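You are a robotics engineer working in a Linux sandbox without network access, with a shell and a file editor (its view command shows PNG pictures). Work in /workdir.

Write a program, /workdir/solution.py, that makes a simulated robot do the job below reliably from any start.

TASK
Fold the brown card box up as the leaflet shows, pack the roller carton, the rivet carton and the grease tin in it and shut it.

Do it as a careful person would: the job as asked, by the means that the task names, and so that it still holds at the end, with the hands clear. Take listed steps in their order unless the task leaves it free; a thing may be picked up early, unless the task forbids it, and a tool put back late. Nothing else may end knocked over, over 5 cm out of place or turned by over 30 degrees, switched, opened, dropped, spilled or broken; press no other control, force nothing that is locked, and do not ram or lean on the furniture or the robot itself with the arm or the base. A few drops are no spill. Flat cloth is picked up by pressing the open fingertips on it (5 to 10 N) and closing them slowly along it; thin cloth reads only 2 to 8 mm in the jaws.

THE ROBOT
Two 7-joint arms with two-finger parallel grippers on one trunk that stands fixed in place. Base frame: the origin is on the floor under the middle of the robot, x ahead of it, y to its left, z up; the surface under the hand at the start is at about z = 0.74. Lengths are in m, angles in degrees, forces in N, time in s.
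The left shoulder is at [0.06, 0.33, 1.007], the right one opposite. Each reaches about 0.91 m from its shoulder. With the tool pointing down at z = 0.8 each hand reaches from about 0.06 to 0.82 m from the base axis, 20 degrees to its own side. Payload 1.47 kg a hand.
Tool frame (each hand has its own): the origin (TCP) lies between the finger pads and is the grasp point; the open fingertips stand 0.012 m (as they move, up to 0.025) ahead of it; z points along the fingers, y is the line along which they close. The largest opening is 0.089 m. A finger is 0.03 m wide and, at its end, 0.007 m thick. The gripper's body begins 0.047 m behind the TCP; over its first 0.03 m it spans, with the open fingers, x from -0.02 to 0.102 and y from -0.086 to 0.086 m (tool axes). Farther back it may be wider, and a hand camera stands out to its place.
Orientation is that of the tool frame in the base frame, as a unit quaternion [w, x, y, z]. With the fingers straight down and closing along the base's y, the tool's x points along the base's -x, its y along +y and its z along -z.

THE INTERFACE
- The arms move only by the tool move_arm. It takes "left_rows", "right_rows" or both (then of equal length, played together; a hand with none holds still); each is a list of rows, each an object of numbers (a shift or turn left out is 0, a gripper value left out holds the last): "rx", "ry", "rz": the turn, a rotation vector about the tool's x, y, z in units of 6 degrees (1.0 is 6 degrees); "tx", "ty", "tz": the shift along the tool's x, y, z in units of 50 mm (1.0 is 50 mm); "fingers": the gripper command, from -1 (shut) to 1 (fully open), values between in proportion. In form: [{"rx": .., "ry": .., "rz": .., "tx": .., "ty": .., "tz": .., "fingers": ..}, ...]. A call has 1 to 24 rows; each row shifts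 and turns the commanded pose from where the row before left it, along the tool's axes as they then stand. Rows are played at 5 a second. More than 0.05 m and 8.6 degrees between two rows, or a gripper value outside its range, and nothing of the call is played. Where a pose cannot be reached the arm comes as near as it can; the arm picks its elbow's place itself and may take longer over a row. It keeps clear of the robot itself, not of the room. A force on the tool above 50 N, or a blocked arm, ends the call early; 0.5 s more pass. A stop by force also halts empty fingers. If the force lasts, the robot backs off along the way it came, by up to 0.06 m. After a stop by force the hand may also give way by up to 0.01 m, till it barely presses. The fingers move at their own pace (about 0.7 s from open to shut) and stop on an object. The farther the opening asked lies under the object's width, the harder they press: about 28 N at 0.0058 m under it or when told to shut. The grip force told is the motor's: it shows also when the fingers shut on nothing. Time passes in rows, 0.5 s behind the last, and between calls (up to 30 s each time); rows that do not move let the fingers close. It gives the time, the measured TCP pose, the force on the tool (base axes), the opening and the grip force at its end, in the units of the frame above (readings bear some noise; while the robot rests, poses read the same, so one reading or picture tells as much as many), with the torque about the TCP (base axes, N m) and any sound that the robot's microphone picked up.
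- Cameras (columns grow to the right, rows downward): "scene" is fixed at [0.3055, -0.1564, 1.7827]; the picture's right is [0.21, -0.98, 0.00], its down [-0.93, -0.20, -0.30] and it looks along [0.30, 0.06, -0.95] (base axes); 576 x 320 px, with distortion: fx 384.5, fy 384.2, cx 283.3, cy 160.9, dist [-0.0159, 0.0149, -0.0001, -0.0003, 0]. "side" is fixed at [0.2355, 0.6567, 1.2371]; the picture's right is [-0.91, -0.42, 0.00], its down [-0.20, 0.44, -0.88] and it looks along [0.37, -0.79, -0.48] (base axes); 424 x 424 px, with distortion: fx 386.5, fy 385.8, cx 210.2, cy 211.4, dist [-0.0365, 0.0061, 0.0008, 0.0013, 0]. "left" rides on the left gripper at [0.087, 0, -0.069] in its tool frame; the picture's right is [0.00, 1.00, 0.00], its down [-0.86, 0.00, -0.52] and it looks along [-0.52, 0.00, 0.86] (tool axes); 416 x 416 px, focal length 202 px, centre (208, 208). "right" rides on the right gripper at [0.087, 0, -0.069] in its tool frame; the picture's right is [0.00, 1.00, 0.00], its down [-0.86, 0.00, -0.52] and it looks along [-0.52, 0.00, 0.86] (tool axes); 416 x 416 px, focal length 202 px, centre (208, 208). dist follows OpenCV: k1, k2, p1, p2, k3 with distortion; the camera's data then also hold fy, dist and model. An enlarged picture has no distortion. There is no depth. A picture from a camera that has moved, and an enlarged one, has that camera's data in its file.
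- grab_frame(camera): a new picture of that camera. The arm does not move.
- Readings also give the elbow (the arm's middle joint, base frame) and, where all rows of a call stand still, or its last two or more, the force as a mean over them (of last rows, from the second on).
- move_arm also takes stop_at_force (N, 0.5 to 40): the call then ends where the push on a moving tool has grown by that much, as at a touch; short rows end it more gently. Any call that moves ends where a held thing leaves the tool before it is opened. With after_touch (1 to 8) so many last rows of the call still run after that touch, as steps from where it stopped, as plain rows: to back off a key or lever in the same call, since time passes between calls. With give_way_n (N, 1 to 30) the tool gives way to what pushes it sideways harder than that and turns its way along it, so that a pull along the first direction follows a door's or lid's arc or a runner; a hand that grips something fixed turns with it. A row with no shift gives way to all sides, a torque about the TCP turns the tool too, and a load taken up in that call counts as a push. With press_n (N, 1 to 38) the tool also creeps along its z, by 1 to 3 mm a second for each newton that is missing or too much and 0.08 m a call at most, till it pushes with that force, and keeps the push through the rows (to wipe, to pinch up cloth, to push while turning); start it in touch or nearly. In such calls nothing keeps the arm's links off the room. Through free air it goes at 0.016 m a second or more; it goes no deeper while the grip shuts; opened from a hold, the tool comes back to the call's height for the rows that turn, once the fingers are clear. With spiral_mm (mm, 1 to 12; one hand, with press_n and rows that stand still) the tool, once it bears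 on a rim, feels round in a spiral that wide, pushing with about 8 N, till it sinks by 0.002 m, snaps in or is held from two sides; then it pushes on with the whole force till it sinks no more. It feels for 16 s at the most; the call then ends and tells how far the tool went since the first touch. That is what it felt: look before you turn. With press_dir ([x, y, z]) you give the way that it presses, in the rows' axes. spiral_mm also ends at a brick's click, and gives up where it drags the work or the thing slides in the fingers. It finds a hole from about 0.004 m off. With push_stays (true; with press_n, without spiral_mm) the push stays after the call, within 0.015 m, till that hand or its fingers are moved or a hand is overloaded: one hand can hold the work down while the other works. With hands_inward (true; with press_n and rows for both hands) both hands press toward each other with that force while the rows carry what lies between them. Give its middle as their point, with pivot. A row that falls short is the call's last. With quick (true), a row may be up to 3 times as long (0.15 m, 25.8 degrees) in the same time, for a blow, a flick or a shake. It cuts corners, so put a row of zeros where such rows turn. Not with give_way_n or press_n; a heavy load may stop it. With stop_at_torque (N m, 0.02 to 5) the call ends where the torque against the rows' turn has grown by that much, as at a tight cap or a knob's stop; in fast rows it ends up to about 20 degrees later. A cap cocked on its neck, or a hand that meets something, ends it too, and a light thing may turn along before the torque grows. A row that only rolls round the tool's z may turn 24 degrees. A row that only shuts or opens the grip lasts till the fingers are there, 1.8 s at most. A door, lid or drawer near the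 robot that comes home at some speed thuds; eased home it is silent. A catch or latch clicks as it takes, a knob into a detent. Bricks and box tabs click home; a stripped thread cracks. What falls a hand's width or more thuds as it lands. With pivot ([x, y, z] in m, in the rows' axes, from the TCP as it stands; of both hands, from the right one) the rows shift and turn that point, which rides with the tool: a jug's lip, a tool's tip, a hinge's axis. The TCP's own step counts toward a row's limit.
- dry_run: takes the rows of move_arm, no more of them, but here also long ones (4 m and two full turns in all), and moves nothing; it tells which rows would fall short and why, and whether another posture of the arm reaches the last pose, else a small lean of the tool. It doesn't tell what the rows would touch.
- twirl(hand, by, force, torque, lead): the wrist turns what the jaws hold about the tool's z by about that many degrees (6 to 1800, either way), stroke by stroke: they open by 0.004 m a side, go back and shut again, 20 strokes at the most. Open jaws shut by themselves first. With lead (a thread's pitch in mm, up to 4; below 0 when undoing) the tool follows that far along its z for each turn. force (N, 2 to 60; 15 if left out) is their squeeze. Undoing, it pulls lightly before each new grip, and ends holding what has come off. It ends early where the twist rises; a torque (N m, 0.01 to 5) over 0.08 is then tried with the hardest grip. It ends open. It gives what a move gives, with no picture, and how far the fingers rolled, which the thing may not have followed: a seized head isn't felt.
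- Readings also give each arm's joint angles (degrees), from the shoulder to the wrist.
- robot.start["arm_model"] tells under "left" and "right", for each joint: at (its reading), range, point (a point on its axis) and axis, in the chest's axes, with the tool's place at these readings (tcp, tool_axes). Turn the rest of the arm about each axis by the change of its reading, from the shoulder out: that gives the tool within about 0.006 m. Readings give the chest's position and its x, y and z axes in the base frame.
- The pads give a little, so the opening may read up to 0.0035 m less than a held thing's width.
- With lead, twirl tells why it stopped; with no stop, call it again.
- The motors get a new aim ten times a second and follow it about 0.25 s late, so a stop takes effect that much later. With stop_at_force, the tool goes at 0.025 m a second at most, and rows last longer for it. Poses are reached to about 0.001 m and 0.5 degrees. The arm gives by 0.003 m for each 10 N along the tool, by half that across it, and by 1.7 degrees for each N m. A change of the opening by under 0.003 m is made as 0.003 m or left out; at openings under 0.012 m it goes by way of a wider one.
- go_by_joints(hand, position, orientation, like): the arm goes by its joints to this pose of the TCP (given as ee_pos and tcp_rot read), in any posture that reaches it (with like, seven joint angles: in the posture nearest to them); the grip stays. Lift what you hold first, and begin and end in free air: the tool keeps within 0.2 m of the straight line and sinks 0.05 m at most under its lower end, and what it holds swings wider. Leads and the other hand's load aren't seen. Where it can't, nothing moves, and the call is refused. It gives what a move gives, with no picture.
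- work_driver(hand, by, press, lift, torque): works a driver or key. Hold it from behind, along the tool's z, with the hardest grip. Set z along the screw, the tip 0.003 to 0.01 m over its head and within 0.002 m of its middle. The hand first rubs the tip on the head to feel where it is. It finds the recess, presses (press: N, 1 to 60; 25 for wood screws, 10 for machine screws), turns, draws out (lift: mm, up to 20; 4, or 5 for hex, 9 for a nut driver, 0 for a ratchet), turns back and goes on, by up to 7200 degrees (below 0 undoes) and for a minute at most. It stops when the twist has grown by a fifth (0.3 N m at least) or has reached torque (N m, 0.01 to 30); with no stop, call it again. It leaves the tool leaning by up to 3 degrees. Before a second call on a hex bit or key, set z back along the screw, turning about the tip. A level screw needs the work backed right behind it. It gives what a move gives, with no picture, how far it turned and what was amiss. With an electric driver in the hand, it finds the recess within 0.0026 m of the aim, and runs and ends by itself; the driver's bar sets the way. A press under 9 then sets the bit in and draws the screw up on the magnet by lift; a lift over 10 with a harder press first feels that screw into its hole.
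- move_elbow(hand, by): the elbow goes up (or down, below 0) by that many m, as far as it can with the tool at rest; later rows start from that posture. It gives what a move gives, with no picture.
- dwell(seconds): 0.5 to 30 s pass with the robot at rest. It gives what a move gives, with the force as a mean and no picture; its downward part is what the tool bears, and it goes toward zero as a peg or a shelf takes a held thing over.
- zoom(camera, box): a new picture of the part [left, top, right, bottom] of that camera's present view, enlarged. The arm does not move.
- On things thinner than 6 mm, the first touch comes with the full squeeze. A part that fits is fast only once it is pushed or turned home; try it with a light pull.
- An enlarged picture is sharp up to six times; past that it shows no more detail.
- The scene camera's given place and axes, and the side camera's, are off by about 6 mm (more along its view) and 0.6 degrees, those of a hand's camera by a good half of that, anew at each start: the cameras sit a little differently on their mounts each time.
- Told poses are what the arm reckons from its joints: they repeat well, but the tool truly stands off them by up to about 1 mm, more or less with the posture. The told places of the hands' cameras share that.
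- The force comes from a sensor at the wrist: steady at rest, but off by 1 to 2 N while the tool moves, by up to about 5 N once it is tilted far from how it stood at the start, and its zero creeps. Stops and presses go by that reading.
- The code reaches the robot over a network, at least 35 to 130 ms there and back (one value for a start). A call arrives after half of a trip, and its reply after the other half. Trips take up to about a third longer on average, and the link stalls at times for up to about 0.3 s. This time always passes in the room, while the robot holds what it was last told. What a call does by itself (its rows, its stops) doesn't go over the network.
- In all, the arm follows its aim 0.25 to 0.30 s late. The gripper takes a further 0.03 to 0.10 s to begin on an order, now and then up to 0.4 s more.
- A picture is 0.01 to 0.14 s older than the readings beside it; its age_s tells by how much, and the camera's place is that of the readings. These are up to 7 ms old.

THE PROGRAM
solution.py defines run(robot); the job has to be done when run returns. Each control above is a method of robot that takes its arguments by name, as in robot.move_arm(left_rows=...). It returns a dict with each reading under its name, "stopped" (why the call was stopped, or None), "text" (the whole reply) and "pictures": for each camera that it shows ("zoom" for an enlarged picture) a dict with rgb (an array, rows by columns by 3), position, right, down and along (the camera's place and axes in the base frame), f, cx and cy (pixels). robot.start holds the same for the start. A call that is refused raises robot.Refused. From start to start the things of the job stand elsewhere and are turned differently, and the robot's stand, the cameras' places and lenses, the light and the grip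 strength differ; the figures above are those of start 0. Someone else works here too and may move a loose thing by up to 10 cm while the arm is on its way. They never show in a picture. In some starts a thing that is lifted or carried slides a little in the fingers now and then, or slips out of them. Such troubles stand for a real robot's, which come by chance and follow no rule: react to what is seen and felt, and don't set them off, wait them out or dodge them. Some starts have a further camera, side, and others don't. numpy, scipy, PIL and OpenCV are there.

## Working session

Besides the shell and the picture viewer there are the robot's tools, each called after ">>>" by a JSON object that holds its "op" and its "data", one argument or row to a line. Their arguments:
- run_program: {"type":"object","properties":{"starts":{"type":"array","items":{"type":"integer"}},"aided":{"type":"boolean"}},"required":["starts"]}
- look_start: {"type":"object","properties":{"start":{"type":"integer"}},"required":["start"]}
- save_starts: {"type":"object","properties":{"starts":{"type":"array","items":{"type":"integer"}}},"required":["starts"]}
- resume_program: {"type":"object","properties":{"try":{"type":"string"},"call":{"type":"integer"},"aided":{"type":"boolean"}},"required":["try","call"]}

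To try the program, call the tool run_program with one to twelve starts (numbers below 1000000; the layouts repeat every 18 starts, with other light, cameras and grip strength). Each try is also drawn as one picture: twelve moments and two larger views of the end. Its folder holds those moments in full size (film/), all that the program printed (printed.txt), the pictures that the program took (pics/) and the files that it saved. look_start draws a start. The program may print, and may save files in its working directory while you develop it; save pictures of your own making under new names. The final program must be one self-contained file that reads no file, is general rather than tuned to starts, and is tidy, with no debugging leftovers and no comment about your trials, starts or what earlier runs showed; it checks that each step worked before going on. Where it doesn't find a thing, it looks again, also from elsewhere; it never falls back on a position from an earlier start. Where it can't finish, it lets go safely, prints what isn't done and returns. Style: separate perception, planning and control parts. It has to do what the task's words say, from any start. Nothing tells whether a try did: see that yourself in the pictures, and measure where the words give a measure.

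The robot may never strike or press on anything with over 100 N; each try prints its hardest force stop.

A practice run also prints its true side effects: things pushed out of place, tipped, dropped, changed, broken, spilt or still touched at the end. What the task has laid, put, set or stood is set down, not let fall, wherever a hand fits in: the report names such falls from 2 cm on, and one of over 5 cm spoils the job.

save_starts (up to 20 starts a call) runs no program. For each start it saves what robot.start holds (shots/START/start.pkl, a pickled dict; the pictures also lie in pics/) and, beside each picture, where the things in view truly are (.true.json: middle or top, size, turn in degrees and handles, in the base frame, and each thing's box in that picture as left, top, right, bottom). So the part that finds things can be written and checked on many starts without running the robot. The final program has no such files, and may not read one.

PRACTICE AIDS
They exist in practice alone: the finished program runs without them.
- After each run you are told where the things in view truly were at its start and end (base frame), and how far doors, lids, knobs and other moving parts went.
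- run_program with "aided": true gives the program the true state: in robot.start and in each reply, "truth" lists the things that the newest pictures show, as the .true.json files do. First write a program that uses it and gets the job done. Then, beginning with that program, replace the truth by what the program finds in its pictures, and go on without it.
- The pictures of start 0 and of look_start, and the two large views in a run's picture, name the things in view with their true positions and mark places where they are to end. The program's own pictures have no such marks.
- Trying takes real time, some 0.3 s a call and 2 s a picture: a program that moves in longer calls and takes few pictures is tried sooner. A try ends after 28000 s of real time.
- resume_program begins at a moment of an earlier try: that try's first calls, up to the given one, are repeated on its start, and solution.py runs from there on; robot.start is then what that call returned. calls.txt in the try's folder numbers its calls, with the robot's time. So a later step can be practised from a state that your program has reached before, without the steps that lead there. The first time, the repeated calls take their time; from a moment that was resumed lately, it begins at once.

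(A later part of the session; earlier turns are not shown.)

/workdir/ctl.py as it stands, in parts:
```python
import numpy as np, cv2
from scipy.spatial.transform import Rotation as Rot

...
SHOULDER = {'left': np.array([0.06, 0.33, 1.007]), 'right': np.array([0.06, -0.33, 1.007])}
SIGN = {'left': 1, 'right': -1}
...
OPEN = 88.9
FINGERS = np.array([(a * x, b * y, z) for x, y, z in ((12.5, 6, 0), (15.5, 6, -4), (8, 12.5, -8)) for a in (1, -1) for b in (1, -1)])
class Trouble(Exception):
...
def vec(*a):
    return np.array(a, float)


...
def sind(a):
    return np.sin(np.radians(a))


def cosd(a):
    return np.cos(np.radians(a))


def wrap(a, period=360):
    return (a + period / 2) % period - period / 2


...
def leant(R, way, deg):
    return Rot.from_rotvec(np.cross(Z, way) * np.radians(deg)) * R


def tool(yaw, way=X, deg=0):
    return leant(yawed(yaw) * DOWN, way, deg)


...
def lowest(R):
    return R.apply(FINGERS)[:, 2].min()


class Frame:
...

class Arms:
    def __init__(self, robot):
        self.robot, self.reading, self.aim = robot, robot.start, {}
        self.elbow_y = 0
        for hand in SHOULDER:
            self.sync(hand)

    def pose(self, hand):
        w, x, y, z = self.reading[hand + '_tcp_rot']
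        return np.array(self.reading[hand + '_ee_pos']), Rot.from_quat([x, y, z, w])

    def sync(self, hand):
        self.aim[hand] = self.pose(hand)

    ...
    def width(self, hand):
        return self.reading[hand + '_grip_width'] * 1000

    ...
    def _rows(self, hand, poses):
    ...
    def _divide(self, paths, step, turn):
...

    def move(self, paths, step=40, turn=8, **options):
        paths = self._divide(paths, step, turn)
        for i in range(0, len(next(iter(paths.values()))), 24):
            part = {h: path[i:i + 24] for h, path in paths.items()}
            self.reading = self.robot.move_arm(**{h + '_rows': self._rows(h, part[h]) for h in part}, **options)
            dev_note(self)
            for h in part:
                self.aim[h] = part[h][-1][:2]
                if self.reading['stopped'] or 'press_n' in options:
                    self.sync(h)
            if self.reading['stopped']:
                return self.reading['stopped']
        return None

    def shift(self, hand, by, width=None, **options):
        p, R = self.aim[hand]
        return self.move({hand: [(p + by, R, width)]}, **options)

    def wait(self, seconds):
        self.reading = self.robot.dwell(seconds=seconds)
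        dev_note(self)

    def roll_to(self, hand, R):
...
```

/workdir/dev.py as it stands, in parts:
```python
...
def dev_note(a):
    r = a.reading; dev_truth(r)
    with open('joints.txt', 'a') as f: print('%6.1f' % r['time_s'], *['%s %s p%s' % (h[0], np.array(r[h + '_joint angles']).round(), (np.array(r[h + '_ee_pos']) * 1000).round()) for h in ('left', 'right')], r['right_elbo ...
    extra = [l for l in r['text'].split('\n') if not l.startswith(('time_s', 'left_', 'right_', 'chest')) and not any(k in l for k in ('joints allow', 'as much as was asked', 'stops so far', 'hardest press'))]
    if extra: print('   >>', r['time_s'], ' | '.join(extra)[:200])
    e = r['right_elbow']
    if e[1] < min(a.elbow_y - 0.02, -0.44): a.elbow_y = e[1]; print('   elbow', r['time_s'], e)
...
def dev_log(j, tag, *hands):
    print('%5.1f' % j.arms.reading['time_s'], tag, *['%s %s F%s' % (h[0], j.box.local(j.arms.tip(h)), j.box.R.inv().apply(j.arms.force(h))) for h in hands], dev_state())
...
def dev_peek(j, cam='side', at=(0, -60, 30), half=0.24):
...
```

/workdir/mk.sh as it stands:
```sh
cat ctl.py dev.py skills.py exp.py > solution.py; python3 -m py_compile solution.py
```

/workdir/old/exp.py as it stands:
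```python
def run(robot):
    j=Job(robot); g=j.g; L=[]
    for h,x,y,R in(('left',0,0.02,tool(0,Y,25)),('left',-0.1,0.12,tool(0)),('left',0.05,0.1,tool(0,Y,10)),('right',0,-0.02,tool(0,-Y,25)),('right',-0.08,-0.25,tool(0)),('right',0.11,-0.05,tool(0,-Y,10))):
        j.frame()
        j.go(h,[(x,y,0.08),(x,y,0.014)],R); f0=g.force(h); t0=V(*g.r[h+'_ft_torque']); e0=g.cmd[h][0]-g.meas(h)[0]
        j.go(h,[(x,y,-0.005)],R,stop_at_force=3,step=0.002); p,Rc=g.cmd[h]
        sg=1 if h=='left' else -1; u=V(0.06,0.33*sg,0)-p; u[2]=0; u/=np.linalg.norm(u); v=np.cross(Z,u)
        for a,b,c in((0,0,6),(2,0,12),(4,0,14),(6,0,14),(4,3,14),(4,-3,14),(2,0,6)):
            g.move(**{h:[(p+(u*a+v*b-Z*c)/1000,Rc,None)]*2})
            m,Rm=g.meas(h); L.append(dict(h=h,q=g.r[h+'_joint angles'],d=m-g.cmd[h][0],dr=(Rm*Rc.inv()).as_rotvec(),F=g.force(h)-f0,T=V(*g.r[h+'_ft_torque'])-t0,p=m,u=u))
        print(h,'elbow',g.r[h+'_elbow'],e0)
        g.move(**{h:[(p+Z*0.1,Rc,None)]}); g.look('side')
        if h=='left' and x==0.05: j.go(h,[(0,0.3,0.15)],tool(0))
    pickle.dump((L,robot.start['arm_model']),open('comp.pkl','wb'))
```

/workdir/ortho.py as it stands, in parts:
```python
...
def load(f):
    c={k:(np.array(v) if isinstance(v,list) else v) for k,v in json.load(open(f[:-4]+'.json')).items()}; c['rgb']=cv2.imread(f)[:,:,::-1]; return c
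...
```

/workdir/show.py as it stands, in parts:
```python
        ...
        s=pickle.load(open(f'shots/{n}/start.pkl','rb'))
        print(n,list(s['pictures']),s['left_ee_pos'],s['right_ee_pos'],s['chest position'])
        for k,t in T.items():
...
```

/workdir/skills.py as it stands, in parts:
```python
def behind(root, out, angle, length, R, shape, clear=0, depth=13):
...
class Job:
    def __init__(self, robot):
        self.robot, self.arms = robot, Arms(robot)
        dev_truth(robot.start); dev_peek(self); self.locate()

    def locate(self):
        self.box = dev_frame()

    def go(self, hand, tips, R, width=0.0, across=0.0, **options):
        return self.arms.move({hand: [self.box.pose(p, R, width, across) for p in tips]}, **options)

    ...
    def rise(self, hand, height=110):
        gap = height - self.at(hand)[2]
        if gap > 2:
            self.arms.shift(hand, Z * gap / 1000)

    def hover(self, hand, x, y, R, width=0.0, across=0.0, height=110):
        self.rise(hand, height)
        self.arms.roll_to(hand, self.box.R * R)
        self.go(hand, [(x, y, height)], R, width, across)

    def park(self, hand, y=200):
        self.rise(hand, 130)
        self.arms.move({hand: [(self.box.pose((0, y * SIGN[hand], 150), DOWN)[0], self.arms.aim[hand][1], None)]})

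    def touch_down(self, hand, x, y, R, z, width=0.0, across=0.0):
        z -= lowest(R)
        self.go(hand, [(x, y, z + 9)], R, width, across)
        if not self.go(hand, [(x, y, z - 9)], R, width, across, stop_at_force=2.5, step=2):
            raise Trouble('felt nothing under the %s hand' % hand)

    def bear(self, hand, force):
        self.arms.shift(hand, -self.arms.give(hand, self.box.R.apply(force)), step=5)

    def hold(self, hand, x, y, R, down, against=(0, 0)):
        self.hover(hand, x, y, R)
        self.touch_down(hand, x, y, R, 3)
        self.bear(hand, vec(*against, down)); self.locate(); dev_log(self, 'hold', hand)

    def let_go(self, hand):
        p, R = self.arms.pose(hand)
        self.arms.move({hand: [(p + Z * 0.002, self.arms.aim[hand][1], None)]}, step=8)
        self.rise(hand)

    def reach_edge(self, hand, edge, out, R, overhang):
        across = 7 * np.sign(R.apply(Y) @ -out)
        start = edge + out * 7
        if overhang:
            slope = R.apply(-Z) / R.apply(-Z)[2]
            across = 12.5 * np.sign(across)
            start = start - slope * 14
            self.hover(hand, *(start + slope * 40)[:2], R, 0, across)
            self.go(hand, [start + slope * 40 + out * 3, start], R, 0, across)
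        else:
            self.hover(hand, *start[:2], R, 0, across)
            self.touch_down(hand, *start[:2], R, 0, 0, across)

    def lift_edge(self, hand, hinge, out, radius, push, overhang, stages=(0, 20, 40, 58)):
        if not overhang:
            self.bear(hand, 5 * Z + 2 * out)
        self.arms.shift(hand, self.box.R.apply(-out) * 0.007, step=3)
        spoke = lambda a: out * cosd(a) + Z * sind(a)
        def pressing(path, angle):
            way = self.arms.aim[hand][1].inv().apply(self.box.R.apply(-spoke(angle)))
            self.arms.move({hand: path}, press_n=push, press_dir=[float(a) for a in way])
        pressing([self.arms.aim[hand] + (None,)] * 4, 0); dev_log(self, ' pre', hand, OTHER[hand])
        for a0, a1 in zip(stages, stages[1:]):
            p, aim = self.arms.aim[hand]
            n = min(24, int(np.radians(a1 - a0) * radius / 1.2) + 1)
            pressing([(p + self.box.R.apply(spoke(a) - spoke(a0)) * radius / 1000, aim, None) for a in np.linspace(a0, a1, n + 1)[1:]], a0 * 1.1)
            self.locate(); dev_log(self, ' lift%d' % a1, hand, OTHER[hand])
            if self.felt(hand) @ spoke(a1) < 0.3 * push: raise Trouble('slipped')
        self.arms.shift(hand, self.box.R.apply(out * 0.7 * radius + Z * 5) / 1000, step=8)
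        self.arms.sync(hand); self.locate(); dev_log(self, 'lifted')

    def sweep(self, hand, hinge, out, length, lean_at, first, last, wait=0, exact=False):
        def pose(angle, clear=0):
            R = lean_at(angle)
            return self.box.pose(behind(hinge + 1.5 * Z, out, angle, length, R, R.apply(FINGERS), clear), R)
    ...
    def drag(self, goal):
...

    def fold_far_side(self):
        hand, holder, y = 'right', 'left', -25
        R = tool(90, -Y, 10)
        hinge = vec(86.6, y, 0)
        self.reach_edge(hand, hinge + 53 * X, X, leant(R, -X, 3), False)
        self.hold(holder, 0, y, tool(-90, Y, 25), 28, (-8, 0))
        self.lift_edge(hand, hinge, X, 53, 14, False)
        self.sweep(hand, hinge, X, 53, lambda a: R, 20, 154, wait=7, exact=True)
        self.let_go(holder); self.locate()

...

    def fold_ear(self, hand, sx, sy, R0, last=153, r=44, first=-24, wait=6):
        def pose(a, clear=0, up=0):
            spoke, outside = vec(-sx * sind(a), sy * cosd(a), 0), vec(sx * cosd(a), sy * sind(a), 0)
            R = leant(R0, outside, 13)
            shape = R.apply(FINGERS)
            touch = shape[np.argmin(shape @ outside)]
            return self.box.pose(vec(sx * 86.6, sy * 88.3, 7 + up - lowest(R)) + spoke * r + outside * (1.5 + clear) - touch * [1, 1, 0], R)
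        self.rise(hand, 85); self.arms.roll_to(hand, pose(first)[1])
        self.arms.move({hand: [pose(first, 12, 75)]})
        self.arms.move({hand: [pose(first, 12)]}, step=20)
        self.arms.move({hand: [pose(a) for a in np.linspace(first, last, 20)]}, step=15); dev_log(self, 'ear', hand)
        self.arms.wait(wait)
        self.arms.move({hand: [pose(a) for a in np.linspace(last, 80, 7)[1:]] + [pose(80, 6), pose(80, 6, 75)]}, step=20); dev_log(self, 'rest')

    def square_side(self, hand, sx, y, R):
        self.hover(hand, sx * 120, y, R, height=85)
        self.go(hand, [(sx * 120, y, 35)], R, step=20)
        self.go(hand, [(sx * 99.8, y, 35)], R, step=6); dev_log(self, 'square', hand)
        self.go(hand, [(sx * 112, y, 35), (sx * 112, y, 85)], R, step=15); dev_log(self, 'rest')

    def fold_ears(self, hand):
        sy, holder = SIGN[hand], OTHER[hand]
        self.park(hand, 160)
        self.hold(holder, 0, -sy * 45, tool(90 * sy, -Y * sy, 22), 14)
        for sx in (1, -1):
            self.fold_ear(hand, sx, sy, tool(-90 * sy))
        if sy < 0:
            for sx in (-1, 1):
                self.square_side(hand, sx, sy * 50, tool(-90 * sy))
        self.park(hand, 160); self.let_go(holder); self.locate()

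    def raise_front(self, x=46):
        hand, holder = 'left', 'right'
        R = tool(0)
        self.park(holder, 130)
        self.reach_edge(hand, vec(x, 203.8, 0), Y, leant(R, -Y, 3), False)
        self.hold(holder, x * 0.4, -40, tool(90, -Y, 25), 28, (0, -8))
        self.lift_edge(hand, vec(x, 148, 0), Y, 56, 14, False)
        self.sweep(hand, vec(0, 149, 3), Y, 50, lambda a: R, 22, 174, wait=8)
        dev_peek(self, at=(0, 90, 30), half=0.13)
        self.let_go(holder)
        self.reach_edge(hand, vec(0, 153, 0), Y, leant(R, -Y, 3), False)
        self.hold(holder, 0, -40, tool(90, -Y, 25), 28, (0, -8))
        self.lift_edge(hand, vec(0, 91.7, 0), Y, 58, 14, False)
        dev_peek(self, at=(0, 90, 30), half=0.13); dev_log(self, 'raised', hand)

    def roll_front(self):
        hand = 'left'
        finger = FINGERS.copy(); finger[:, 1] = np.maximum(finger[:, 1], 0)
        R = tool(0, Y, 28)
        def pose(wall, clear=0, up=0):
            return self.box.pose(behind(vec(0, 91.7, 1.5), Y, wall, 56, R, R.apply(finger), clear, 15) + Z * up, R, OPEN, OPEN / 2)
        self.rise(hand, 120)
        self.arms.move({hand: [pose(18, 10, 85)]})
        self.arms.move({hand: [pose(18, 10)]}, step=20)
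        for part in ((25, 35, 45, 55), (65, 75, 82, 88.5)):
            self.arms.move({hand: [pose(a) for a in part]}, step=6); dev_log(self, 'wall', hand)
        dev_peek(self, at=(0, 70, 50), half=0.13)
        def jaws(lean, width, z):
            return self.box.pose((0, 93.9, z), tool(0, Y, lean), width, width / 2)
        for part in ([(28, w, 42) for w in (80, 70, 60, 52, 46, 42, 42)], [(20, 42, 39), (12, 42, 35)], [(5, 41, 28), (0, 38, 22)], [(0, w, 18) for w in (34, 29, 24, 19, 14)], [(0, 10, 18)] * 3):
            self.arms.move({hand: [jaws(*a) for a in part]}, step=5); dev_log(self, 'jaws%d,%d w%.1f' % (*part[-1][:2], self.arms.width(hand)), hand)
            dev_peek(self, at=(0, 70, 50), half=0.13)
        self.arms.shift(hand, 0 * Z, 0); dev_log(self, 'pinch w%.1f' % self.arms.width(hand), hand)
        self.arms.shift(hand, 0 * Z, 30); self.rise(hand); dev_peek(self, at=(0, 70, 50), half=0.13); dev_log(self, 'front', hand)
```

```bash
cd /workdir
python3 - <<'E'
s=open('ctl.py').read()
s=s.replace("import numpy as np, cv2\n","import re\n\nimport cv2\nimport numpy as np\nfrom scipy.optimize import least_squares\n")
s=s.replace('''class Arms:
    def __init__(self, robot):
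        self.robot, self.reading, self.aim = robot, robot.start, {}
''','''class Chain:
    def __init__(self, start, hand):
        model, self.sign = start['arm_model'][hand], SIGN[hand]
        chest, place = np.array(start['chest axes']).T, np.array(start['chest position'])
        self.at, self.range = np.array(model['at']), np.array(model['range'])
        self.axes, self.points = np.array(model['axis']) @ chest.T, np.array(model['point']) @ chest.T + place
        self.tcp, self.tool = chest @ model['tcp'] + place, chest @ np.array(model['tool_axes']).T

    def forward(self, joints):
        p, R = self.tcp, self.tool
        turns = Rot.from_rotvec(self.axes * np.radians(joints - self.at)[:, None]).as_matrix()
        for turn, point in zip(turns[::-1], self.points[::-1]):
            p, R = point + turn @ (p - point), turn @ R
        return p, Rot.from_matrix(R)

    def posture(self, p, R):
        def miss(joints):
            q, Q = self.forward(joints)
            return np.r_[(q - p) * 1000, np.degrees((Q * R.inv()).as_rotvec()) * 4, joints[2] * 0.03, joints[4] * 0.02]
        out, x = p - self.points[0], R.apply(-X)
        azimuth, yaw = np.degrees(np.arctan2(out[1], out[0])), np.degrees(np.arctan2(x[1], x[0]))
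        low, high = self.range[:, 0] + 6, self.range[:, 1] - 6
        seed = vec(-self.sign * azimuth, 30, 0, 110, 0, 40, wrap(self.sign * (yaw - azimuth) - 180))
        fit = least_squares(miss, np.clip(seed, low + 1, high - 1), bounds=(low, high), max_nfev=40)
        return fit.x, np.linalg.norm(fit.fun[:6])


class Arms:
    def __init__(self, robot, start):
        self.robot, self.reading, self.aim = robot, robot.start, {}
        self.chains = {hand: Chain(start, hand) for hand in SHOULDER}
''')
a=s.index("    def move(self"); b=s.index("    def shift(")
s=s[:a]+'''    def move(self, paths, step=40, turn=8, carrying=False, **options):
        paths = self._divide(paths, step, turn)
        while len(next(iter(paths.values()))):
            part = {h: path[:24] for h, path in paths.items()}
            self.reading = self.robot.move_arm(**{h + '_rows': self._rows(h, part[h]) for h in part}, **options)
            dev_note(self)
            stopped, text = self.reading['stopped'], self.reading['text']
            for h in part:
                self.aim[h] = part[h][-1][:2]
                if stopped or 'press_n' in options or h + ' hand out of reach' in text:
                    self.sync(h)
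            row = re.search(r'stopped in row (\\d+)', text)
            if stopped and (carrying or not row or 'left the tool' not in text):
                return stopped
            paths = {h: path[int(row[1]) if stopped else 24:] for h, path in paths.items()}
            if stopped and len(next(iter(paths.values()))):
                paths = self._divide(paths, step, turn)
        return None

    def travel(self, hand, p, R, width=None):
        if width is not None and abs(width - self.width(hand)) > 3:
            self.shift(hand, 0 * Z, width)
        joints, miss = self.chains[hand].posture(p, R)
        x, y, z, w = R.as_quat()
        try:
            self.reading = self.robot.go_by_joints(hand=hand, position=list(map(float, p)), orientation=[w, x, y, z], like=list(map(float, joints)))
            dev_note(self); dev_travel(self, hand, joints, miss)
            self.sync(hand)
        except self.robot.Refused as e:
            print('REFUSED', e)
            self.roll_to(hand, R)
            self.move({hand: [(p, R, None)]})

'''+s[b:]
open('ctl.py','w').write(s)
s=open('dev.py').read()
s+='''def dev_travel(a, hand, joints, miss):
    d = np.array(a.reading[hand + '_joint angles']) - joints
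    if abs(d).max() > 12 or miss > 1: print('   travel', hand, 'miss %.1f' % miss, joints.round(), 'got', np.array(a.reading[hand + '_joint angles']).round())
def dev_start(robot):
    import pickle
    if 'arm_model' in robot.start: return robot.start
    return DEV_START
'''
import pickle
st=pickle.load(open('shots/0/start.pkl','rb'))
s+='DEV_START = '+repr({k:st[k] for k in ('arm_model','chest axes','chest position')})+'\n'
open('dev.py','w').write(s)
s=open('skills.py').read()
s=s.replace("Arms(robot)","Arms(robot, dev_start(robot))")
s=s.replace('''        self.arms.roll_to(hand, self.box.R * R)
        self.go(hand, [(x, y, height)], R, width, across)
''','''        self.arms.travel(hand, *self.box.pose((x, y, height), R, width, across))
''')
a=s.index("    def fold_ear("); b=s.index("    def square_side(")
s=s[:a]+'''    def fold_ear(self, hand, sx, sy, R, last=153, r=44, first=-32, wait=6):
        shape = R.apply(FINGERS)
        def tip(a, clear=0, up=0):
            spoke, outside = vec(-sx * sind(a), sy * cosd(a), 0), vec(sx * cosd(a), sy * sind(a), 0)
            touch = shape[np.argmin(shape @ outside)]
            return vec(sx * 86.6, sy * 88.3, 7 + up - lowest(R)) + spoke * r + outside * (1.5 + clear) - touch * [1, 1, 0]
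        self.hover(hand, *tip(first, 9)[:2], R, height=85)
        self.go(hand, [tip(first, 9)], R, step=20)
        self.go(hand, [tip(a) for a in np.linspace(first, last, 21)], R, step=15); dev_log(self, 'ear', hand)
        self.arms.wait(wait)
        self.go(hand, [tip(a) for a in np.linspace(last, 80, 7)[1:]] + [tip(80, 6), tip(80, 6, 75)], R, step=20); dev_log(self, 'rest')

'''+s[b:]
s=s.replace("self.fold_ear(hand, sx, sy, tool(-90 * sy))","self.fold_ear(hand, sx, sy, tool(90 - 90 * sy, Y * sy, 13))")
open('skills.py','w').write(s)
E
cat > v/ik.py <<'E'
import sys; sys.path.insert(0,'.')
exec(open('ctl.py').read()); exec(open('dev.py').read())
import time
C={h:Chain(DEV_START,h) for h in SHOULDER}
print(C['left'].forward(vec(2.7, 36.2, 32.0, 115.4, 4.6, 20.5, 114.2))[0], C['right'].forward(vec(-42.3, 65.3, 88.5, 86.3, 131.4, -75.4, -49.5))[0])
for bx,by in ((0.42,-0.1),(0.54,-0.1),(0.42,0.1),(0.54,0.1)):
    B=Frame(bx,by,0); print(bx,by)
    for n,h,t,R in [('holdL','left',(0,-25,3),tool(-90,Y,25)),('holdR','right',(0,-40,3),tool(90,-Y,25)),('far','right',(150,-25,0),leant(tool(90,-Y,10),-X,3)),('near','right',(-150,-25,-15),leant(tool(90,-Y,10),-X,25)),('ffe','left',(135,115,7),tool(0,Y,13)),('nfe','left',(-135,115,7),tool(0,Y,13)),('fbe','right',(135,-115,7),tool(180,-Y,13)),('nbe','right',(-135,-115,7),tool(180,-Y,13)),('front','left',(0,215,0),tool(0,-Y,3)),('strad','left',(0,100,40),tool(0,Y,28))]:
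        t0=time.time(); p,RR,_=B.pose(t,R); q,m=C[h].posture(p,RR); p2,_,_=B.pose(vec(*t[:2],110),R); q2,m2=C[h].posture(p2,RR); print('  %-6s'%n,q.round(),'%.1f'%m, q2.round(),'%.1f'%m2, '%.2f'%(time.time()-t0))
E
python3 v/ik.py
```

```text
[ 0.5 -0.   0.8] [ 0.5 -0.2  0.9]
0.42 -0.1
  holdL  [ 30.  31.  20. 120.  30.  14. 108.] 0.0 [ 41.  16.   7. 119.  31.  29. 112.] 0.0 0.04
  holdR  [ 15.  10.   6. 145.  58.  27.  58.] 0.0 [ 20.  -8.  -3. 146.  38.  41.  79.] 0.0 0.03
  far    [ 15.  29.   5. 116.  12.  29.  98.] 0.0 [ 17.  17.   2. 114.  11.  44. 101.] 0.0 0.03
  near   [-55. -25. 106. 175. -26. -24. 169.] 25.1 [ 63. -46. -18. 175. -44.  36. 169.] 16.5 0.03
  ffe    [  24.   34.    6.  107.   14.   34. -163.] 0.0 [  26.   23.    3.  105.   14.   47. -160.] 0.0 0.03
  nfe    [  52.    5.    4.  154.   34.   13. -157.] 0.0 [  54.  -15.   -3.  152.   14.   33. -140.] 0.0 0.02
  fbe    [  3.  24.   6. 122.  19.  34.  -7.] 0.0 [  6.  12.   2. 119.  17.  48.  -3.] 0.0 0.03
  nbe    [ 23. -17.   1. 175.  37.  21. -10.] 0.0 [ 21. -44.  -5. 171.  12.  50.  10.] 0.0 0.03
  front  [  33.   14.   -1.  138.   -5.   30. -144.] 0.0 [  32.   -1.    0.  134.   -3.   49. -146.] 0.0 0.02
  strad  [ -21.   23.   57.  140.   22.   13. -169.] 0.0 [ -42.   11.   78.  138.   28.   26. -169.] 0.1 0.03
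0.54 -0.1
  holdL  [ 28.  43.  13.  97.  24.  28. 107.] 0.0 [ 31.  32.   8.  96.  24.  40. 111.] 0.0 0.03
  holdR  [  3.  26.  11. 123.  39.  32.  70.] 0.0 [  9.  12.   4. 121.  34.  46.  79.] 0.0 0.03
  far    [12. 47.  4. 84.  9. 44. 99.] 0.0 [ 13.  38.   3.  80.   9.  56. 100.] 0.0 0.03
  near   [ 44.  15.  -4. 165.  15. -27. 113.] 0.0 [ 25. -21.   8. 167. -12.   8. 132.] 0.0 0.03
  ffe    [  20.   53.    5.   72.   11.   50. -163.] 0.0 [  21.   45.    4.   68.   11.   62. -161.] 0.0 0.03
  nfe    [  33.   16.    7.  137.   23.   21. -161.] 0.0 [  38.    2.    0.  134.   17.   37. -154.] 0.0 0.03
  fbe    [ 2. 43.  5. 90. 13. 47. -3.] 0.0 [ 3. 34.  4. 86. 13. 59. -0.] 0.0 0.03
  nbe    [ 13.   3.   2. 152.  32.  24. -14.] 0.0 [ 14. -14.  -3. 150.  18.  43.  -1.] 0.0 0.02
  front  [  26.   29.   -1.  114.   -3.   39. -152.] 0.0 [  26.   17.   -1.  110.   -3.   54. -153.] 0.0 0.02
  strad  [  -7.   33.   37.  116.   14.   25. -169.] 0.0 [  -7.   24.   37.  114.   20.   35. -169.] 0.0 0.02
0.42 0.1
  holdL  [ 22.  14.   8. 141.  59.  23.  65.] 0.0 [ 29.  -4.  -1. 142.  39.  36.  86.] 0.0 0.03
  holdR  [ 27.  25.  19. 128.  44.  15.  91.] 0.0 [ 39.   9.   4. 128.  37.  30. 102.] 0.0 0.03
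  far    [ 34.  43.   3.  92.   7.  37. 121.] 0.0 [ 35.  33.   2.  89.   7.  50. 122.] 0.0 0.02
  near   [124.  31. -48. 148.  13.  -3. 158.] 0.0 [ -5. -17.  75. 147. -11.  19. 169.] 0.1 0.03
  ffe    [ -26.   29.   36.  122.   -7.   32. -169.] 0.0 [ -41.   19.   52.  119.   -3.   47. -169.] 0.0 0.02
  nfe    [  50.  -19.  -37.  175.    4.   18. -169.] 6.1 [  22.  -44.   -6.  171.   11.   50. -169.] 0.0 0.03
  fbe    [ 24.  34.   6. 107.  15.  34.  17.] 0.0 [ 26.  23.   3. 105.  14.  47.  20.] 0.0 0.02
  nbe    [ 52.   5.   4. 154.  34.  13.  23.] 0.0 [ 54. -15.  -3. 152.  14.  33.  40.] 0.0 0.02
  front  [  -3.    5.    6.  151.   -9.   24. -169.] 0.0 [  21.  -13.  -17.  147.   -9.   47. -169.] 0.0 0.02
  strad  [ -83.   35.   83.  151.  -15.   25. -168.] 0.0 [  78.  -33.  -74.  149.   -6.   37. -169.] 0.0 0.02
0.54 0.1
  holdL  [  9.  29.  13. 119.  37.  29.  78.] 0.0 [ 15.  15.   5. 118.  34.  43.  86.] 0.0 0.04
  holdR  [ 21.  37.  15. 107.  29.  26.  97.] 0.0 [ 26.  25.   8. 105.  28.  39. 102.] 0.0 0.03
  far    [ 29.  69.   3.  45.   5.  59. 118.] 0.0 [ 30.  64.   2.  36.   5.  73. 119.] 0.0 0.03
  near   [ 92.  32. -34. 137.   7.  -5. 146.] 0.0 [ 93.   7. -41. 136. -31.  18. 169.] 0.1 0.03
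  ffe    [ -16.   47.   28.   90.  -10.   47. -169.] 0.0 [ -18.   38.   31.   87.   -7.   58. -169.] 0.0 0.02
  nfe    [ -66.   14.   75.  154.   -3.   20. -169.] 0.1 [  50.  -18.  -39.  150.    2.   42. -169.] 0.0 0.02
  fbe    [20. 53.  5. 72. 11. 50. 17.] 0.0 [21. 45.  4. 68. 11. 61. 19.] 0.0 0.03
  nbe    [ 33.  16.   7. 137.  23.  21.  19.] 0.0 [ 38.   2.   0. 134.  17.  37.  26.] 0.0 0.02
  front  [  -5.   22.    7.  126.  -11.   33. -169.] 0.0 [ -28.   10.   32.  122.  -11.   50. -169.] 0.1 0.02
  strad  [ -57.   41.   63.  126.  -14.   34. -169.] 0.0 [ -65.   35.   74.  124.   -8.   43. -169.] 0.0 0.02
```

```bash
cd /workdir
python3 - <<'E'
s=open('skills.py').read()
a=s.index("    def touch_down("); b=s.index("    def bear(")
s=s[:a]+'''    def touch_down(self, hand, x, y, R, z, beyond=8):
        z -= lowest(R)
        self.go(hand, [(x, y, z + 7)], R)
        return self.go(hand, [(x, y, z - beyond)], R, stop_at_force=2.5, step=2)

'''+s[b:]
a=s.index("    def reach_edge("); b=s.index("        self.arms.shift(hand, self.box.R.apply(-out) * 0.007")
s=s[:a]+'''    def reach_edge(self, hand, edge, out, R):
        R = leant(R, -out, 3)
        x, y, _ = edge + out * 14
        self.hover(hand, x, y, R)
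        return self.touch_down(hand, x, y, R, 0, 4)

    def lift_edge(self, hand, out, radius, push, on_table, stages=(0, 20, 40, 55)):
        if on_table:
            self.bear(hand, 5 * Z + 2 * out)
        else:
            self.arms.shift(hand, Z * 0.002)
'''+s[b:]
a=s.index("    def fold_far_side("); b=s.index("    def fold_ear(")
s=s[:a]+'''    def fold_side(self, sx):
        hand, holder, y = 'right', 'left', -25
        R, out = tool(90, -Y, 10), sx * X
        hinge = vec(sx * 86.6, y, 0)
        self.park(holder, 130)
        on_table = self.reach_edge(hand, hinge + 53 * out, out, R)
        self.hold(holder, 0, y, tool(-90, Y, 25), 28, (-8 * sx, 0))
        self.lift_edge(hand, out, 53, 14, on_table)
        self.sweep(hand, hinge, out, 53, lambda a: R, 20, 154, wait=7, exact=True)
        self.let_go(holder); self.locate()

'''+s[b:]
s=s.replace("tool(90 - 90 * sy, Y * sy, 13)","tool(180, Y * sy, 13)")
a=s.index("    def raise_front(")
s=s[:a]+'''    def raise_front(self, x=46):
        hand, holder = 'left', 'right'
        R = tool(180)
        self.park(holder, 130)
        on_table = self.reach_edge(hand, vec(x, 203.8, 0), Y, R)
        self.hold(holder, x * 0.4, -40, tool(90, -Y, 25), 28, (0, -8))
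        self.lift_edge(hand, Y, 56, 14, on_table)
        self.sweep(hand, vec(0, 149, 3), Y, 50, lambda a: R, 22, 174, wait=8)
        dev_peek(self, at=(0, 90, 30), half=0.13)
        self.let_go(holder)
        on_table = self.reach_edge(hand, vec(0, 153, 0), Y, R)
        self.hold(holder, 0, -40, tool(90, -Y, 25), 28, (0, -8))
        self.lift_edge(hand, Y, 58, 14, on_table)
        dev_peek(self, at=(0, 90, 30), half=0.13); dev_log(self, 'raised', hand)

    def roll_front(self):
        hand = 'left'
        finger = FINGERS.copy(); finger[:, 1] = np.minimum(finger[:, 1], 0)
        R = tool(180, Y, 28)
        def pose(wall, clear=0, up=0):
            return self.box.pose(behind(vec(0, 91.7, 1.5), Y, wall, 56, R, R.apply(finger), clear, 15) + Z * up, R, OPEN, -OPEN / 2)
        self.rise(hand, 120)
        self.arms.travel(hand, *pose(18, 10, 95))
        self.arms.move({hand: [pose(18, 10)]}, step=20)
        for part in ((25, 35, 45, 55), (65, 75, 82, 88.5)):
            self.arms.move({hand: [pose(a) for a in part]}, step=6); dev_log(self, 'wall', hand)
        dev_peek(self, at=(0, 70, 50), half=0.13)
        def jaws(lean, width, z):
            return self.box.pose((0, 93.9, z), tool(180, Y, lean), width, -width / 2)
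        for part in ([(28, w, 42) for w in (80, 70, 60, 52, 46, 42, 42)], [(20, 42, 39), (12, 42, 35)], [(5, 41, 28), (0, 38, 22)], [(0, w, 18) for w in (34, 29, 24, 19, 14)], [(0, 10, 18)] * 3):
            self.arms.move({hand: [jaws(*a) for a in part]}, step=5); dev_log(self, 'jaws%d,%d w%.1f' % (*part[-1][:2], self.arms.width(hand)), hand)
            dev_peek(self, at=(0, 70, 50), half=0.13)
        self.arms.shift(hand, 0 * Z, 0); dev_log(self, 'pinch w%.1f' % self.arms.width(hand), hand)
        self.arms.shift(hand, 0 * Z, 30); self.rise(hand); dev_peek(self, at=(0, 70, 50), half=0.13); dev_log(self, 'front', hand)
'''
s=s.replace("""        self.touch_down(hand, x, y, R, 3)
        self.bear""","""        if not self.touch_down(hand, x, y, R, 3): raise Trouble('felt nothing')
        self.bear""")
open('skills.py','w').write(s)
E
cat > exp.py <<'E'
def run(robot):
    j=Job(robot)
    j.drag(Frame(0.51, -0.075, 0))
    j.fold_side(1); j.fold_side(-1)
    j.fold_ears('left'); j.fold_ears('right'); j.raise_front(); j.roll_front()
E
sh mk.sh
```

```text
(no output)
```

>>> {"op": "run_program", "data": {
  "starts": [0],
  "aided": true
}}

```text
start 0: the program crashed; ended at 338 s after 155 calls; force stops 0; side effects: kitbox is still touched; kitbox inner is still touched; picture: runs/029_start0/film.png
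truly, at the start (base frame, m): brown card box middle [0.591, -0.059, 0.741], turned -176.0 degrees; roller carton middle [0.48, 0.193, 0.75], turned 129.0 degrees; brown card box inside top [0.591, -0.061, 0.743], turned -176.0 degrees; rivet carton middle [0.772, 0.164, 0.748], turned 171.0 degrees; grease tin middle [0.692, -0.465, 0.748], turned -8.0 degrees; brown card box right back ear middle [0.487, -0.185, 0.741], turned to 0.0 degrees (shut 90.0, open 0.0); brown card box right front ear middle [0.469, 0.05, 0.741], turned to -0.0 degrees (shut 90.0, open 0.0); brown card box inner wall middle [0.577, 0.118, 0.741], turned to -0.0 degrees (shut 90.0, open 0.0); brown card box right side middle [0.478, -0.068, 0.741], turned to 0.0 degrees (shut 90.0, open 0.0); brown card box wall top middle [0.58, 0.089, 0.741], turned to -0.0 degrees (shut 90.0, open 0.0); brown card box front wall middle [0.582, 0.059, 0.741], turned to -0.0 degrees (shut 90.0, open 0.0); brown card box right lid wing middle [0.506, -0.301, 0.741], turned to 0.0 degrees (shut 90.0, open 0.0); brown card box back wall middle [0.599, -0.177, 0.741], turned to -0.0 degrees (shut 90.0, open 0.0); brown card box lid middle [0.608, -0.29, 0.741], turned to 0.0 degrees (shut 90.0, open 0.0); brown card box left front ear middle [0.695, 0.066, 0.741], turned to -0.0 degrees (shut 90.0, open 0.0); brown card box left back ear middle [0.712, -0.168, 0.741], turned to 0.0 degrees (shut 90.0, open 0.0)
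truly, at the end (base frame, m): brown card box middle [0.523, -0.078, 0.741], turned -179.0 degrees; roller carton middle [0.48, 0.193, 0.75], turned 129.0 degrees; brown card box inside top [0.523, -0.08, 0.743], turned -179.0 degrees; rivet carton middle [0.772, 0.164, 0.748], turned 171.0 degrees; grease tin middle [0.692, -0.465, 0.748], turned -8.0 degrees; brown card box inner wall middle [0.52, 0.049, 0.753], turned to 148.4 degrees (shut 90.0, open 0.0); brown card box front wall middle [0.52, 0.04, 0.741], turned to -0.0 degrees (shut 90.0, open 0.0); brown card box wall top middle [0.52, 0.07, 0.742], turned to 7.5 degrees (shut 90.0, open 0.0); brown card box right front ear middle [0.464, 0.009, 0.768], turned to 89.7 degrees (shut 90.0, open 0.0); brown card box right back ear middle [0.467, -0.168, 0.768], turned to 89.1 degrees (shut 90.0, open 0.0); brown card box back wall middle [0.525, -0.196, 0.741], turned to 0.1 degrees (shut 90.0, open 0.0); brown card box right side middle [0.436, -0.08, 0.768], turned to 90.5 degrees (shut 90.0, open 0.0); brown card box left front ear middle [0.632, 0.041, 0.749], turned to -0.3 degrees (shut 90.0, open 0.0); brown card box left side middle [0.634, -0.076, 0.749], turned to 17.5 degrees (shut 90.0, open 0.0); brown card box left back ear middle [0.637, -0.194, 0.749], turned to -0.9 degrees (shut 90.0, open 0.0); brown card box lid middle [0.527, -0.309, 0.742], turned to -0.1 degrees (shut 90.0, open 0.0)
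truly, parts that move: brown card box right back ear turns from 90 (shut) to 0 (open) degrees: 0 at the start, -44.9 to 152.6 on the way, 89.1 at the end; brown card box right front ear turns from 90 (shut) to 0 (open) degrees: -0 at the start, -44.9 to 152.3 on the way, 89.7 at the end; brown card box inner wall turns from 90 (shut) to 0 (open) degrees: -0 at the start, -0 to 154.8 on the way, 148.4 at the end; brown card box right side turns from 90 (shut) to 0 (open) degrees: 0 at the start, -1.7 to 150.9 on the way, 90.5 at the end; brown card box wall top turns from 90 (shut) to 0 (open) degrees: -0 at the start, -0 to 15 on the way, 7.5 at the end; brown card box front wall turns from 90 (shut) to 0 (open) degrees: -0 at the start, -0.1 to -0 on the way, -0 at the end; brown card box right lid wing turns from 90 (shut) to 0 (open) degrees: 0 at the start, 0 to 0.1 on the way, 0.1 at the end; brown card box back wall turns from 90 (shut) to 0 (open) degrees: -0 at the start, -0 to 0.2 on the way, 0.1 at the end
8 -50.   35.5] F[-2.1  0.4 -1.3] box 523 -78 1 y1 t0 near92 far17 nfe90 nbe89
256.7 rest box 523 -78 1 y1 t0 near91 far17 nfe90 nbe89
261.5 square r [ 99.8 -49.3  34.7] F[ 0.5  0.6 -0.4] box 523 -78 1 y1 t0 near91 far18 nfe90 nbe89
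263.9 rest box 523 -78 1 y1 t0 near91 far18 nfe90 nbe89
281.6 hold r [ 18.4 -40.3   8.3] F[-1.3 -4.3 26.9] box 523 -78 1 y1 t0 near91 far18 nfe90 nbe89
285.1  pre l [ 45.4 211.4   0.3] F[-2.1 13.2  7.8] r [ 18.4 -40.2   8.3] F[-1.  -4.2 26.5] box 523 -78 1 y1 t0 near91 far18 nfe90 nbe89
289.2  lift20 l [ 45.4 208.5  15.5] F[ 1.2 13.6  1.9] r [ 18.4 -40.6   8.3] F[-1.2 -4.7 26.9] box 523 -78 1 y1 t0 near91 far18 nfe90 nbe89 wt8 iw8
293.2  lift40 l [ 45.4 198.4  34.6] F[-0.3 13.   5.7] r [ 18.4 -40.8   8.3] F[-1.2 -4.9 26.9] box 523 -78 1 y1 t0 near91 far18 nfe90 nbe89 wt15 iw23
296.5  lift55 l [ 45.7 184.5  48. ] F[-1.   9.1  8.6] r [ 18.5 -39.9   8.3] F[-0.8 -4.9 26.5] box 523 -79 1 y1 t0 near91 far18 nfe90 nbe89 wt14 iw46
298.1 lifted box 523 -78 1 y1 t0 near91 far18 nfe90 nbe89 iw18
306.1 swept l [  0.7 117.1  12.5] F[-0.1  0.3  3.8] box 523 -78 1 y1 t0 near91 far18 nfe90 nbe89 wt13 iw155
314.7  held l [  0.7 117.3  12.4] F[0.  0.4 3.8] box 523 -78 1 y1 t0 near91 far18 nfe90 nbe89 wt13 iw155
317.3 rest box 523 -78 1 y1 t0 near90 far18 nfe90 nbe89 wt4 iw92
330.3 hold r [ -0.2 -39.9   8.2] F[-0.6 -4.4 26.1] box 523 -78 1 y1 t0 near90 far18 nfe90 nbe89 wt4 iw102
333.8  pre l [ -0.7 163.5   0.2] F[-2.9 13.8 10.2] r [ -0.2 -39.9   8.2] F[-0.1 -4.6 25.9] box 523 -78 1 y1 t0 near90 far18 nfe90 nbe89 wt5 iw116
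337.9  lift20 l [ -2.  123.4  18.7] F[-0.1  1.7  1.7] r [ -0.2 -39.9   8.2] F[-0.1 -4.3 25.9] box 523 -78 1 y1 t0 near90 far18 nfe90 nbe89 wt8 iw148
Traceback (most recent call last):
  File "solution.py", line 450, in run
    j.fold_ears('left'); j.fold_ears('right'); j.raise_front(); j.roll_front()
                                               ~~~~~~~~~~~~~^^
  File "solution.py", line 424, in raise_front
    self.lift_edge(hand, Y, 58, 14, on_table)
    ~~~~~~~~~~~~~~^^^^^^^^^^^^^^^^^^^^^^^^^^^
  File "solution.py", line 336, in lift_edge
    if self.felt(hand) @ spoke(a1) < 0.3 * push: raise Trouble('slipped')
                                                 ^^^^^^^^^^^^^^^^^^^^^^^^
<run_path>.Trouble: slipped
```

```bash
cd /workdir; head -56 runs/029_start0/printed.txt | cut -c1-190; ls runs/029_start0/pics; grep -n "zoom" runs/029_start0/calls.txt; tail -14 runs/029_start0/calls.txt
```

```text
 27.6 dragged l [-98.3  25.8   6.7] F[3.  1.5 6.3] r [-119.2 -212.4    3.5] F[2.8 0.1 7.9] box 521 -79 1 y0 t0 
 29.1 up box 519 -79 2 y0 t0 
 42.2 hold l [ -0.4 -24.4   8.9] F[-9.1 -0.2 28.3] box 520 -79 1 y0 t0 
 46.0  pre r [144.2 -25.7   2.7] F[13.1  2.9  0.2] l [ -0.3 -24.4   8.9] F[-9.3  0.  28.6] box 520 -79 1 y0 t0 
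 49.8  lift20 r [140.8 -26.   19.9] F[12.9  2.7 -0.3] l [ -0.3 -24.5   8.9] F[-9.3 -0.2 28.5] box 520 -79 1 y0 t0 far19
 53.7  lift40 r [128.2 -26.   38.1] F[11.7  1.3  5.3] l [ -0.3 -24.5   8.9] F[-9.1 -0.2 28.5] box 520 -79 1 y0 t0 far44
 56.7  lift55 r [116.3 -26.1  47.7] F[9.3 0.4 8.9] l [ -0.3 -24.5   8.9] F[-8.9 -0.4 28.3] box 520 -79 1 y0 t0 far60
 58.4 lifted box 520 -79 1 y0 t0 far28
 64.9 swept r [ 59.3 -24.5  24.5] F[3.4 0.3 1.5] box 520 -79 1 y0 t0 far28
 68.3  more r [ 58.1 -25.5  24. ] F[5.7 1.  2.3] box 520 -79 1 y0 t0 far28
 71.8  more r [ 57.7 -25.3  23.5] F[5.5 0.7 2.4] box 520 -79 1 y0 t0 far28
 75.2  more r [ 57.5 -24.9  22.6] F[ 5.8 -0.2  2.8] box 520 -79 1 y0 t0 far28
 82.8  held r [ 57.5 -24.9  22.5] F[6.  0.  2.6] box 520 -79 1 y0 t0 far28
 86.2 rest box 520 -79 1 y0 t0 far28
104.2 hold l [ -0.4 -25.1   8.9] F[ 2.   2.8 28.7] box 520 -79 1 y0 t0 far28
107.8  pre r [-144.6  -24.9   -0.6] F[-14.2   1.6   3.5] l [ -0.4 -25.1   9. ] F[ 2.3  2.6 28.5] box 520 -79 2 y0 t0 near-2 far28
111.6  lift20 r [-143.9  -23.9   13.9] F[-13.6   0.8  -1.6] l [ -1.8 -25.4   9.1] F[ 5.5  1.  26.8] box 522 -79 1 y1 t0 near15 far28
115.5  lift40 r [-132.8  -24.1   33.9] F[-12.3  -1.    4. ] l [ -1.3 -25.4   9.1] F[ 6.3  0.6 26.3] box 522 -79 1 y1 t0 near40 far28
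118.5  lift55 r [-119.2  -24.2   45.4] F[-9.5 -2.6  7.8] l [ -1.2 -25.5   8.9] F[ 6.5  0.7 26.3] box 522 -79 1 y1 t0 near59 far28
120.2 lifted box 522 -79 1 y1 t0 near26 far28
126.7 swept r [-62.8 -24.4  28.4] F[-21.9  -3.1  15.8] box 522 -79 1 y1 t0 near139 far28 nfe-7 nbe-7
130.1  more r [-59.5 -24.1  25.3] F[-27.4  -3.3  21.7] box 523 -79 1 y1 t0 near145 far28 nfe-20 nbe-20
133.5  more r [-57.8 -24.1  23.4] F[-27.6  -2.9  19.7] box 523 -79 1 y1 t0 near148 far28 nfe-31 nbe-30
137.0  more r [-57.  -24.   22.6] F[-26.1   0.9  17.1] box 523 -78 1 y1 t0 near150 far28 nfe-39 nbe-39
144.6  held r [-55.7 -23.8  22. ] F[-24.6   1.2  15.8] box 524 -78 1 y1 t0 near151 far28 nfe-45 nbe-45
147.4 rest box 524 -78 1 y1 t0 near90 far28 nfe-23 nbe-23
159.4 hold r [ -0.3 -45.2   7.7] F[-0.7  2.3 14.1] box 523 -78 1 y1 t0 near90 far28 nfe-23 nbe-23
168.1 ear l [50. 55.  8.] F[0.3 0.4 0.6] box 523 -78 1 y1 t0 near90 far18 nfe-23 nbe-23
177.7 rest box 523 -78 1 y1 t0 near90 far18 nfe-23 nbe-23
187.6 ear l [-49.7  55.5   7.7] F[0.6 0.3 0.4] box 523 -78 1 y1 t0 near86 far18 nfe152 nbe-23
197.2 rest box 523 -78 1 y1 t0 near86 far18 nfe90 nbe-23
211.3 hold l [-0.  45.   8.4] F[-1.7  0.3 14.2] box 523 -78 1 y1 t0 near86 far18 nfe90 nbe-23
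220.2 ear r [ 50.3 -54.3   8.7] F[ 0.3  0.3 -0.1] box 523 -78 1 y1 t0 near86 far17 nfe90 nbe-23
229.6 rest box 523 -78 1 y1 t0 near86 far17 nfe90
238.9 ear r [-50.3 -54.5   8.2] F[ 0.3  0.4 -0.5] box 523 -78 1 y1 t0 near86 far17 nfe90 nbe153
248.3 rest box 523 -78 1 y1 t0 near85 far17 nfe90 nbe89
255.1 square r [-99.8 -50.   35.5] F[-2.1  0.4 -1.3] box 523 -78 1 y1 t0 near92 far17 nfe90 nbe89
256.7 rest box 523 -78 1 y1 t0 near91 far17 nfe90 nbe89
261.5 square r [ 99.8 -49.3  34.7] F[ 0.5  0.6 -0.4] box 523 -78 1 y1 t0 near91 far18 nfe90 nbe89
263.9 rest box 523 -78 1 y1 t0 near91 far18 nfe90 nbe89
281.6 hold r [ 18.4 -40.3   8.3] F[-1.3 -4.3 26.9] box 523 -78 1 y1 t0 near91 far18 nfe90 nbe89
285.1  pre l [ 45.4 211.4   0.3] F[-2.1 13.2  7.8] r [ 18.4 -40.2   8.3] F[-1.  -4.2 26.5] box 523 -78 1 y1 t0 near91 far18 nfe90 nbe89
289.2  lift20 l [ 45.4 208.5  15.5] F[ 1.2 13.6  1.9] r [ 18.4 -40.6   8.3] F[-1.2 -4.7 26.9] box 523 -78 1 y1 t0 near91 far18 nfe90 nbe89 wt8 iw8
293.2  lift40 l [ 45.4 198.4  34.6] F[-0.3 13.   5.7] r [ 18.4 -40.8   8.3] F[-1.2 -4.9 26.9] box 523 -78 1 y1 t0 near91 far18 nfe90 nbe89 wt15 iw23
296.5  lift55 l [ 45.7 184.5  48. ] F[-1.   9.1  8.6] r [ 18.5 -39.9   8.3] F[-0.8 -4.9 26.5] box 523 -79 1 y1 t0 near91 far18 nfe90 nbe89 wt14 iw46
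298.1 lifted box 523 -78 1 y1 t0 near91 far18 nfe90 nbe89 iw18
306.1 swept l [  0.7 117.1  12.5] F[-0.1  0.3  3.8] box 523 -78 1 y1 t0 near91 far18 nfe90 nbe89 wt13 iw155
314.7  held l [  0.7 117.3  12.4] F[0.  0.4 3.8] box 523 -78 1 y1 t0 near91 far18 nfe90 nbe89 wt13 iw155
317.3 rest box 523 -78 1 y1 t0 near90 far18 nfe90 nbe89 wt4 iw92
330.3 hold r [ -0.2 -39.9   8.2] F[-0.6 -4.4 26.1] box 523 -78 1 y1 t0 near90 far18 nfe90 nbe89 wt4 iw102
333.8  pre l [ -0.7 163.5   0.2] F[-2.9 13.8 10.2] r [ -0.2 -39.9   8.2] F[-0.1 -4.6 25.9] box 523 -78 1 y1 t0 near90 far18 nfe90 nbe89 wt5 iw116
337.9  lift20 l [ -2.  123.4  18.7] F[-0.1  1.7  1.7] r [ -0.2 -39.9   8.2] F[-0.1 -4.3 25.9] box 523 -78 1 y1 t0 near90 far18 nfe90 nbe89 wt8 iw148
Traceback (most recent call last):
000_left.json
000_left.png
000_right.json
000_right.png
000_scene.json
000_scene.png
000_side.json
000_side.png
001_side.json
001_side.png
002_zoom.json
002_zoom.png
174_zoom.json
174_zoom.png
2:2 0.2 s zoom
141:141 317.4 s zoom
142 318.7 s move_arm
143 319.9 s move_arm
144 320.8 s move_arm
145 321.8 s go_by_joints
146 323.0 s move_arm
147 324.9 s move_arm
148 325.9 s go_by_joints
149 327.1 s move_arm
150 328.8 s move_arm
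151 330.3 s move_arm
152 331.1 s move_arm
153 332.4 s move_arm
154 333.8 s move_arm
155 337.9 s move_arm
```

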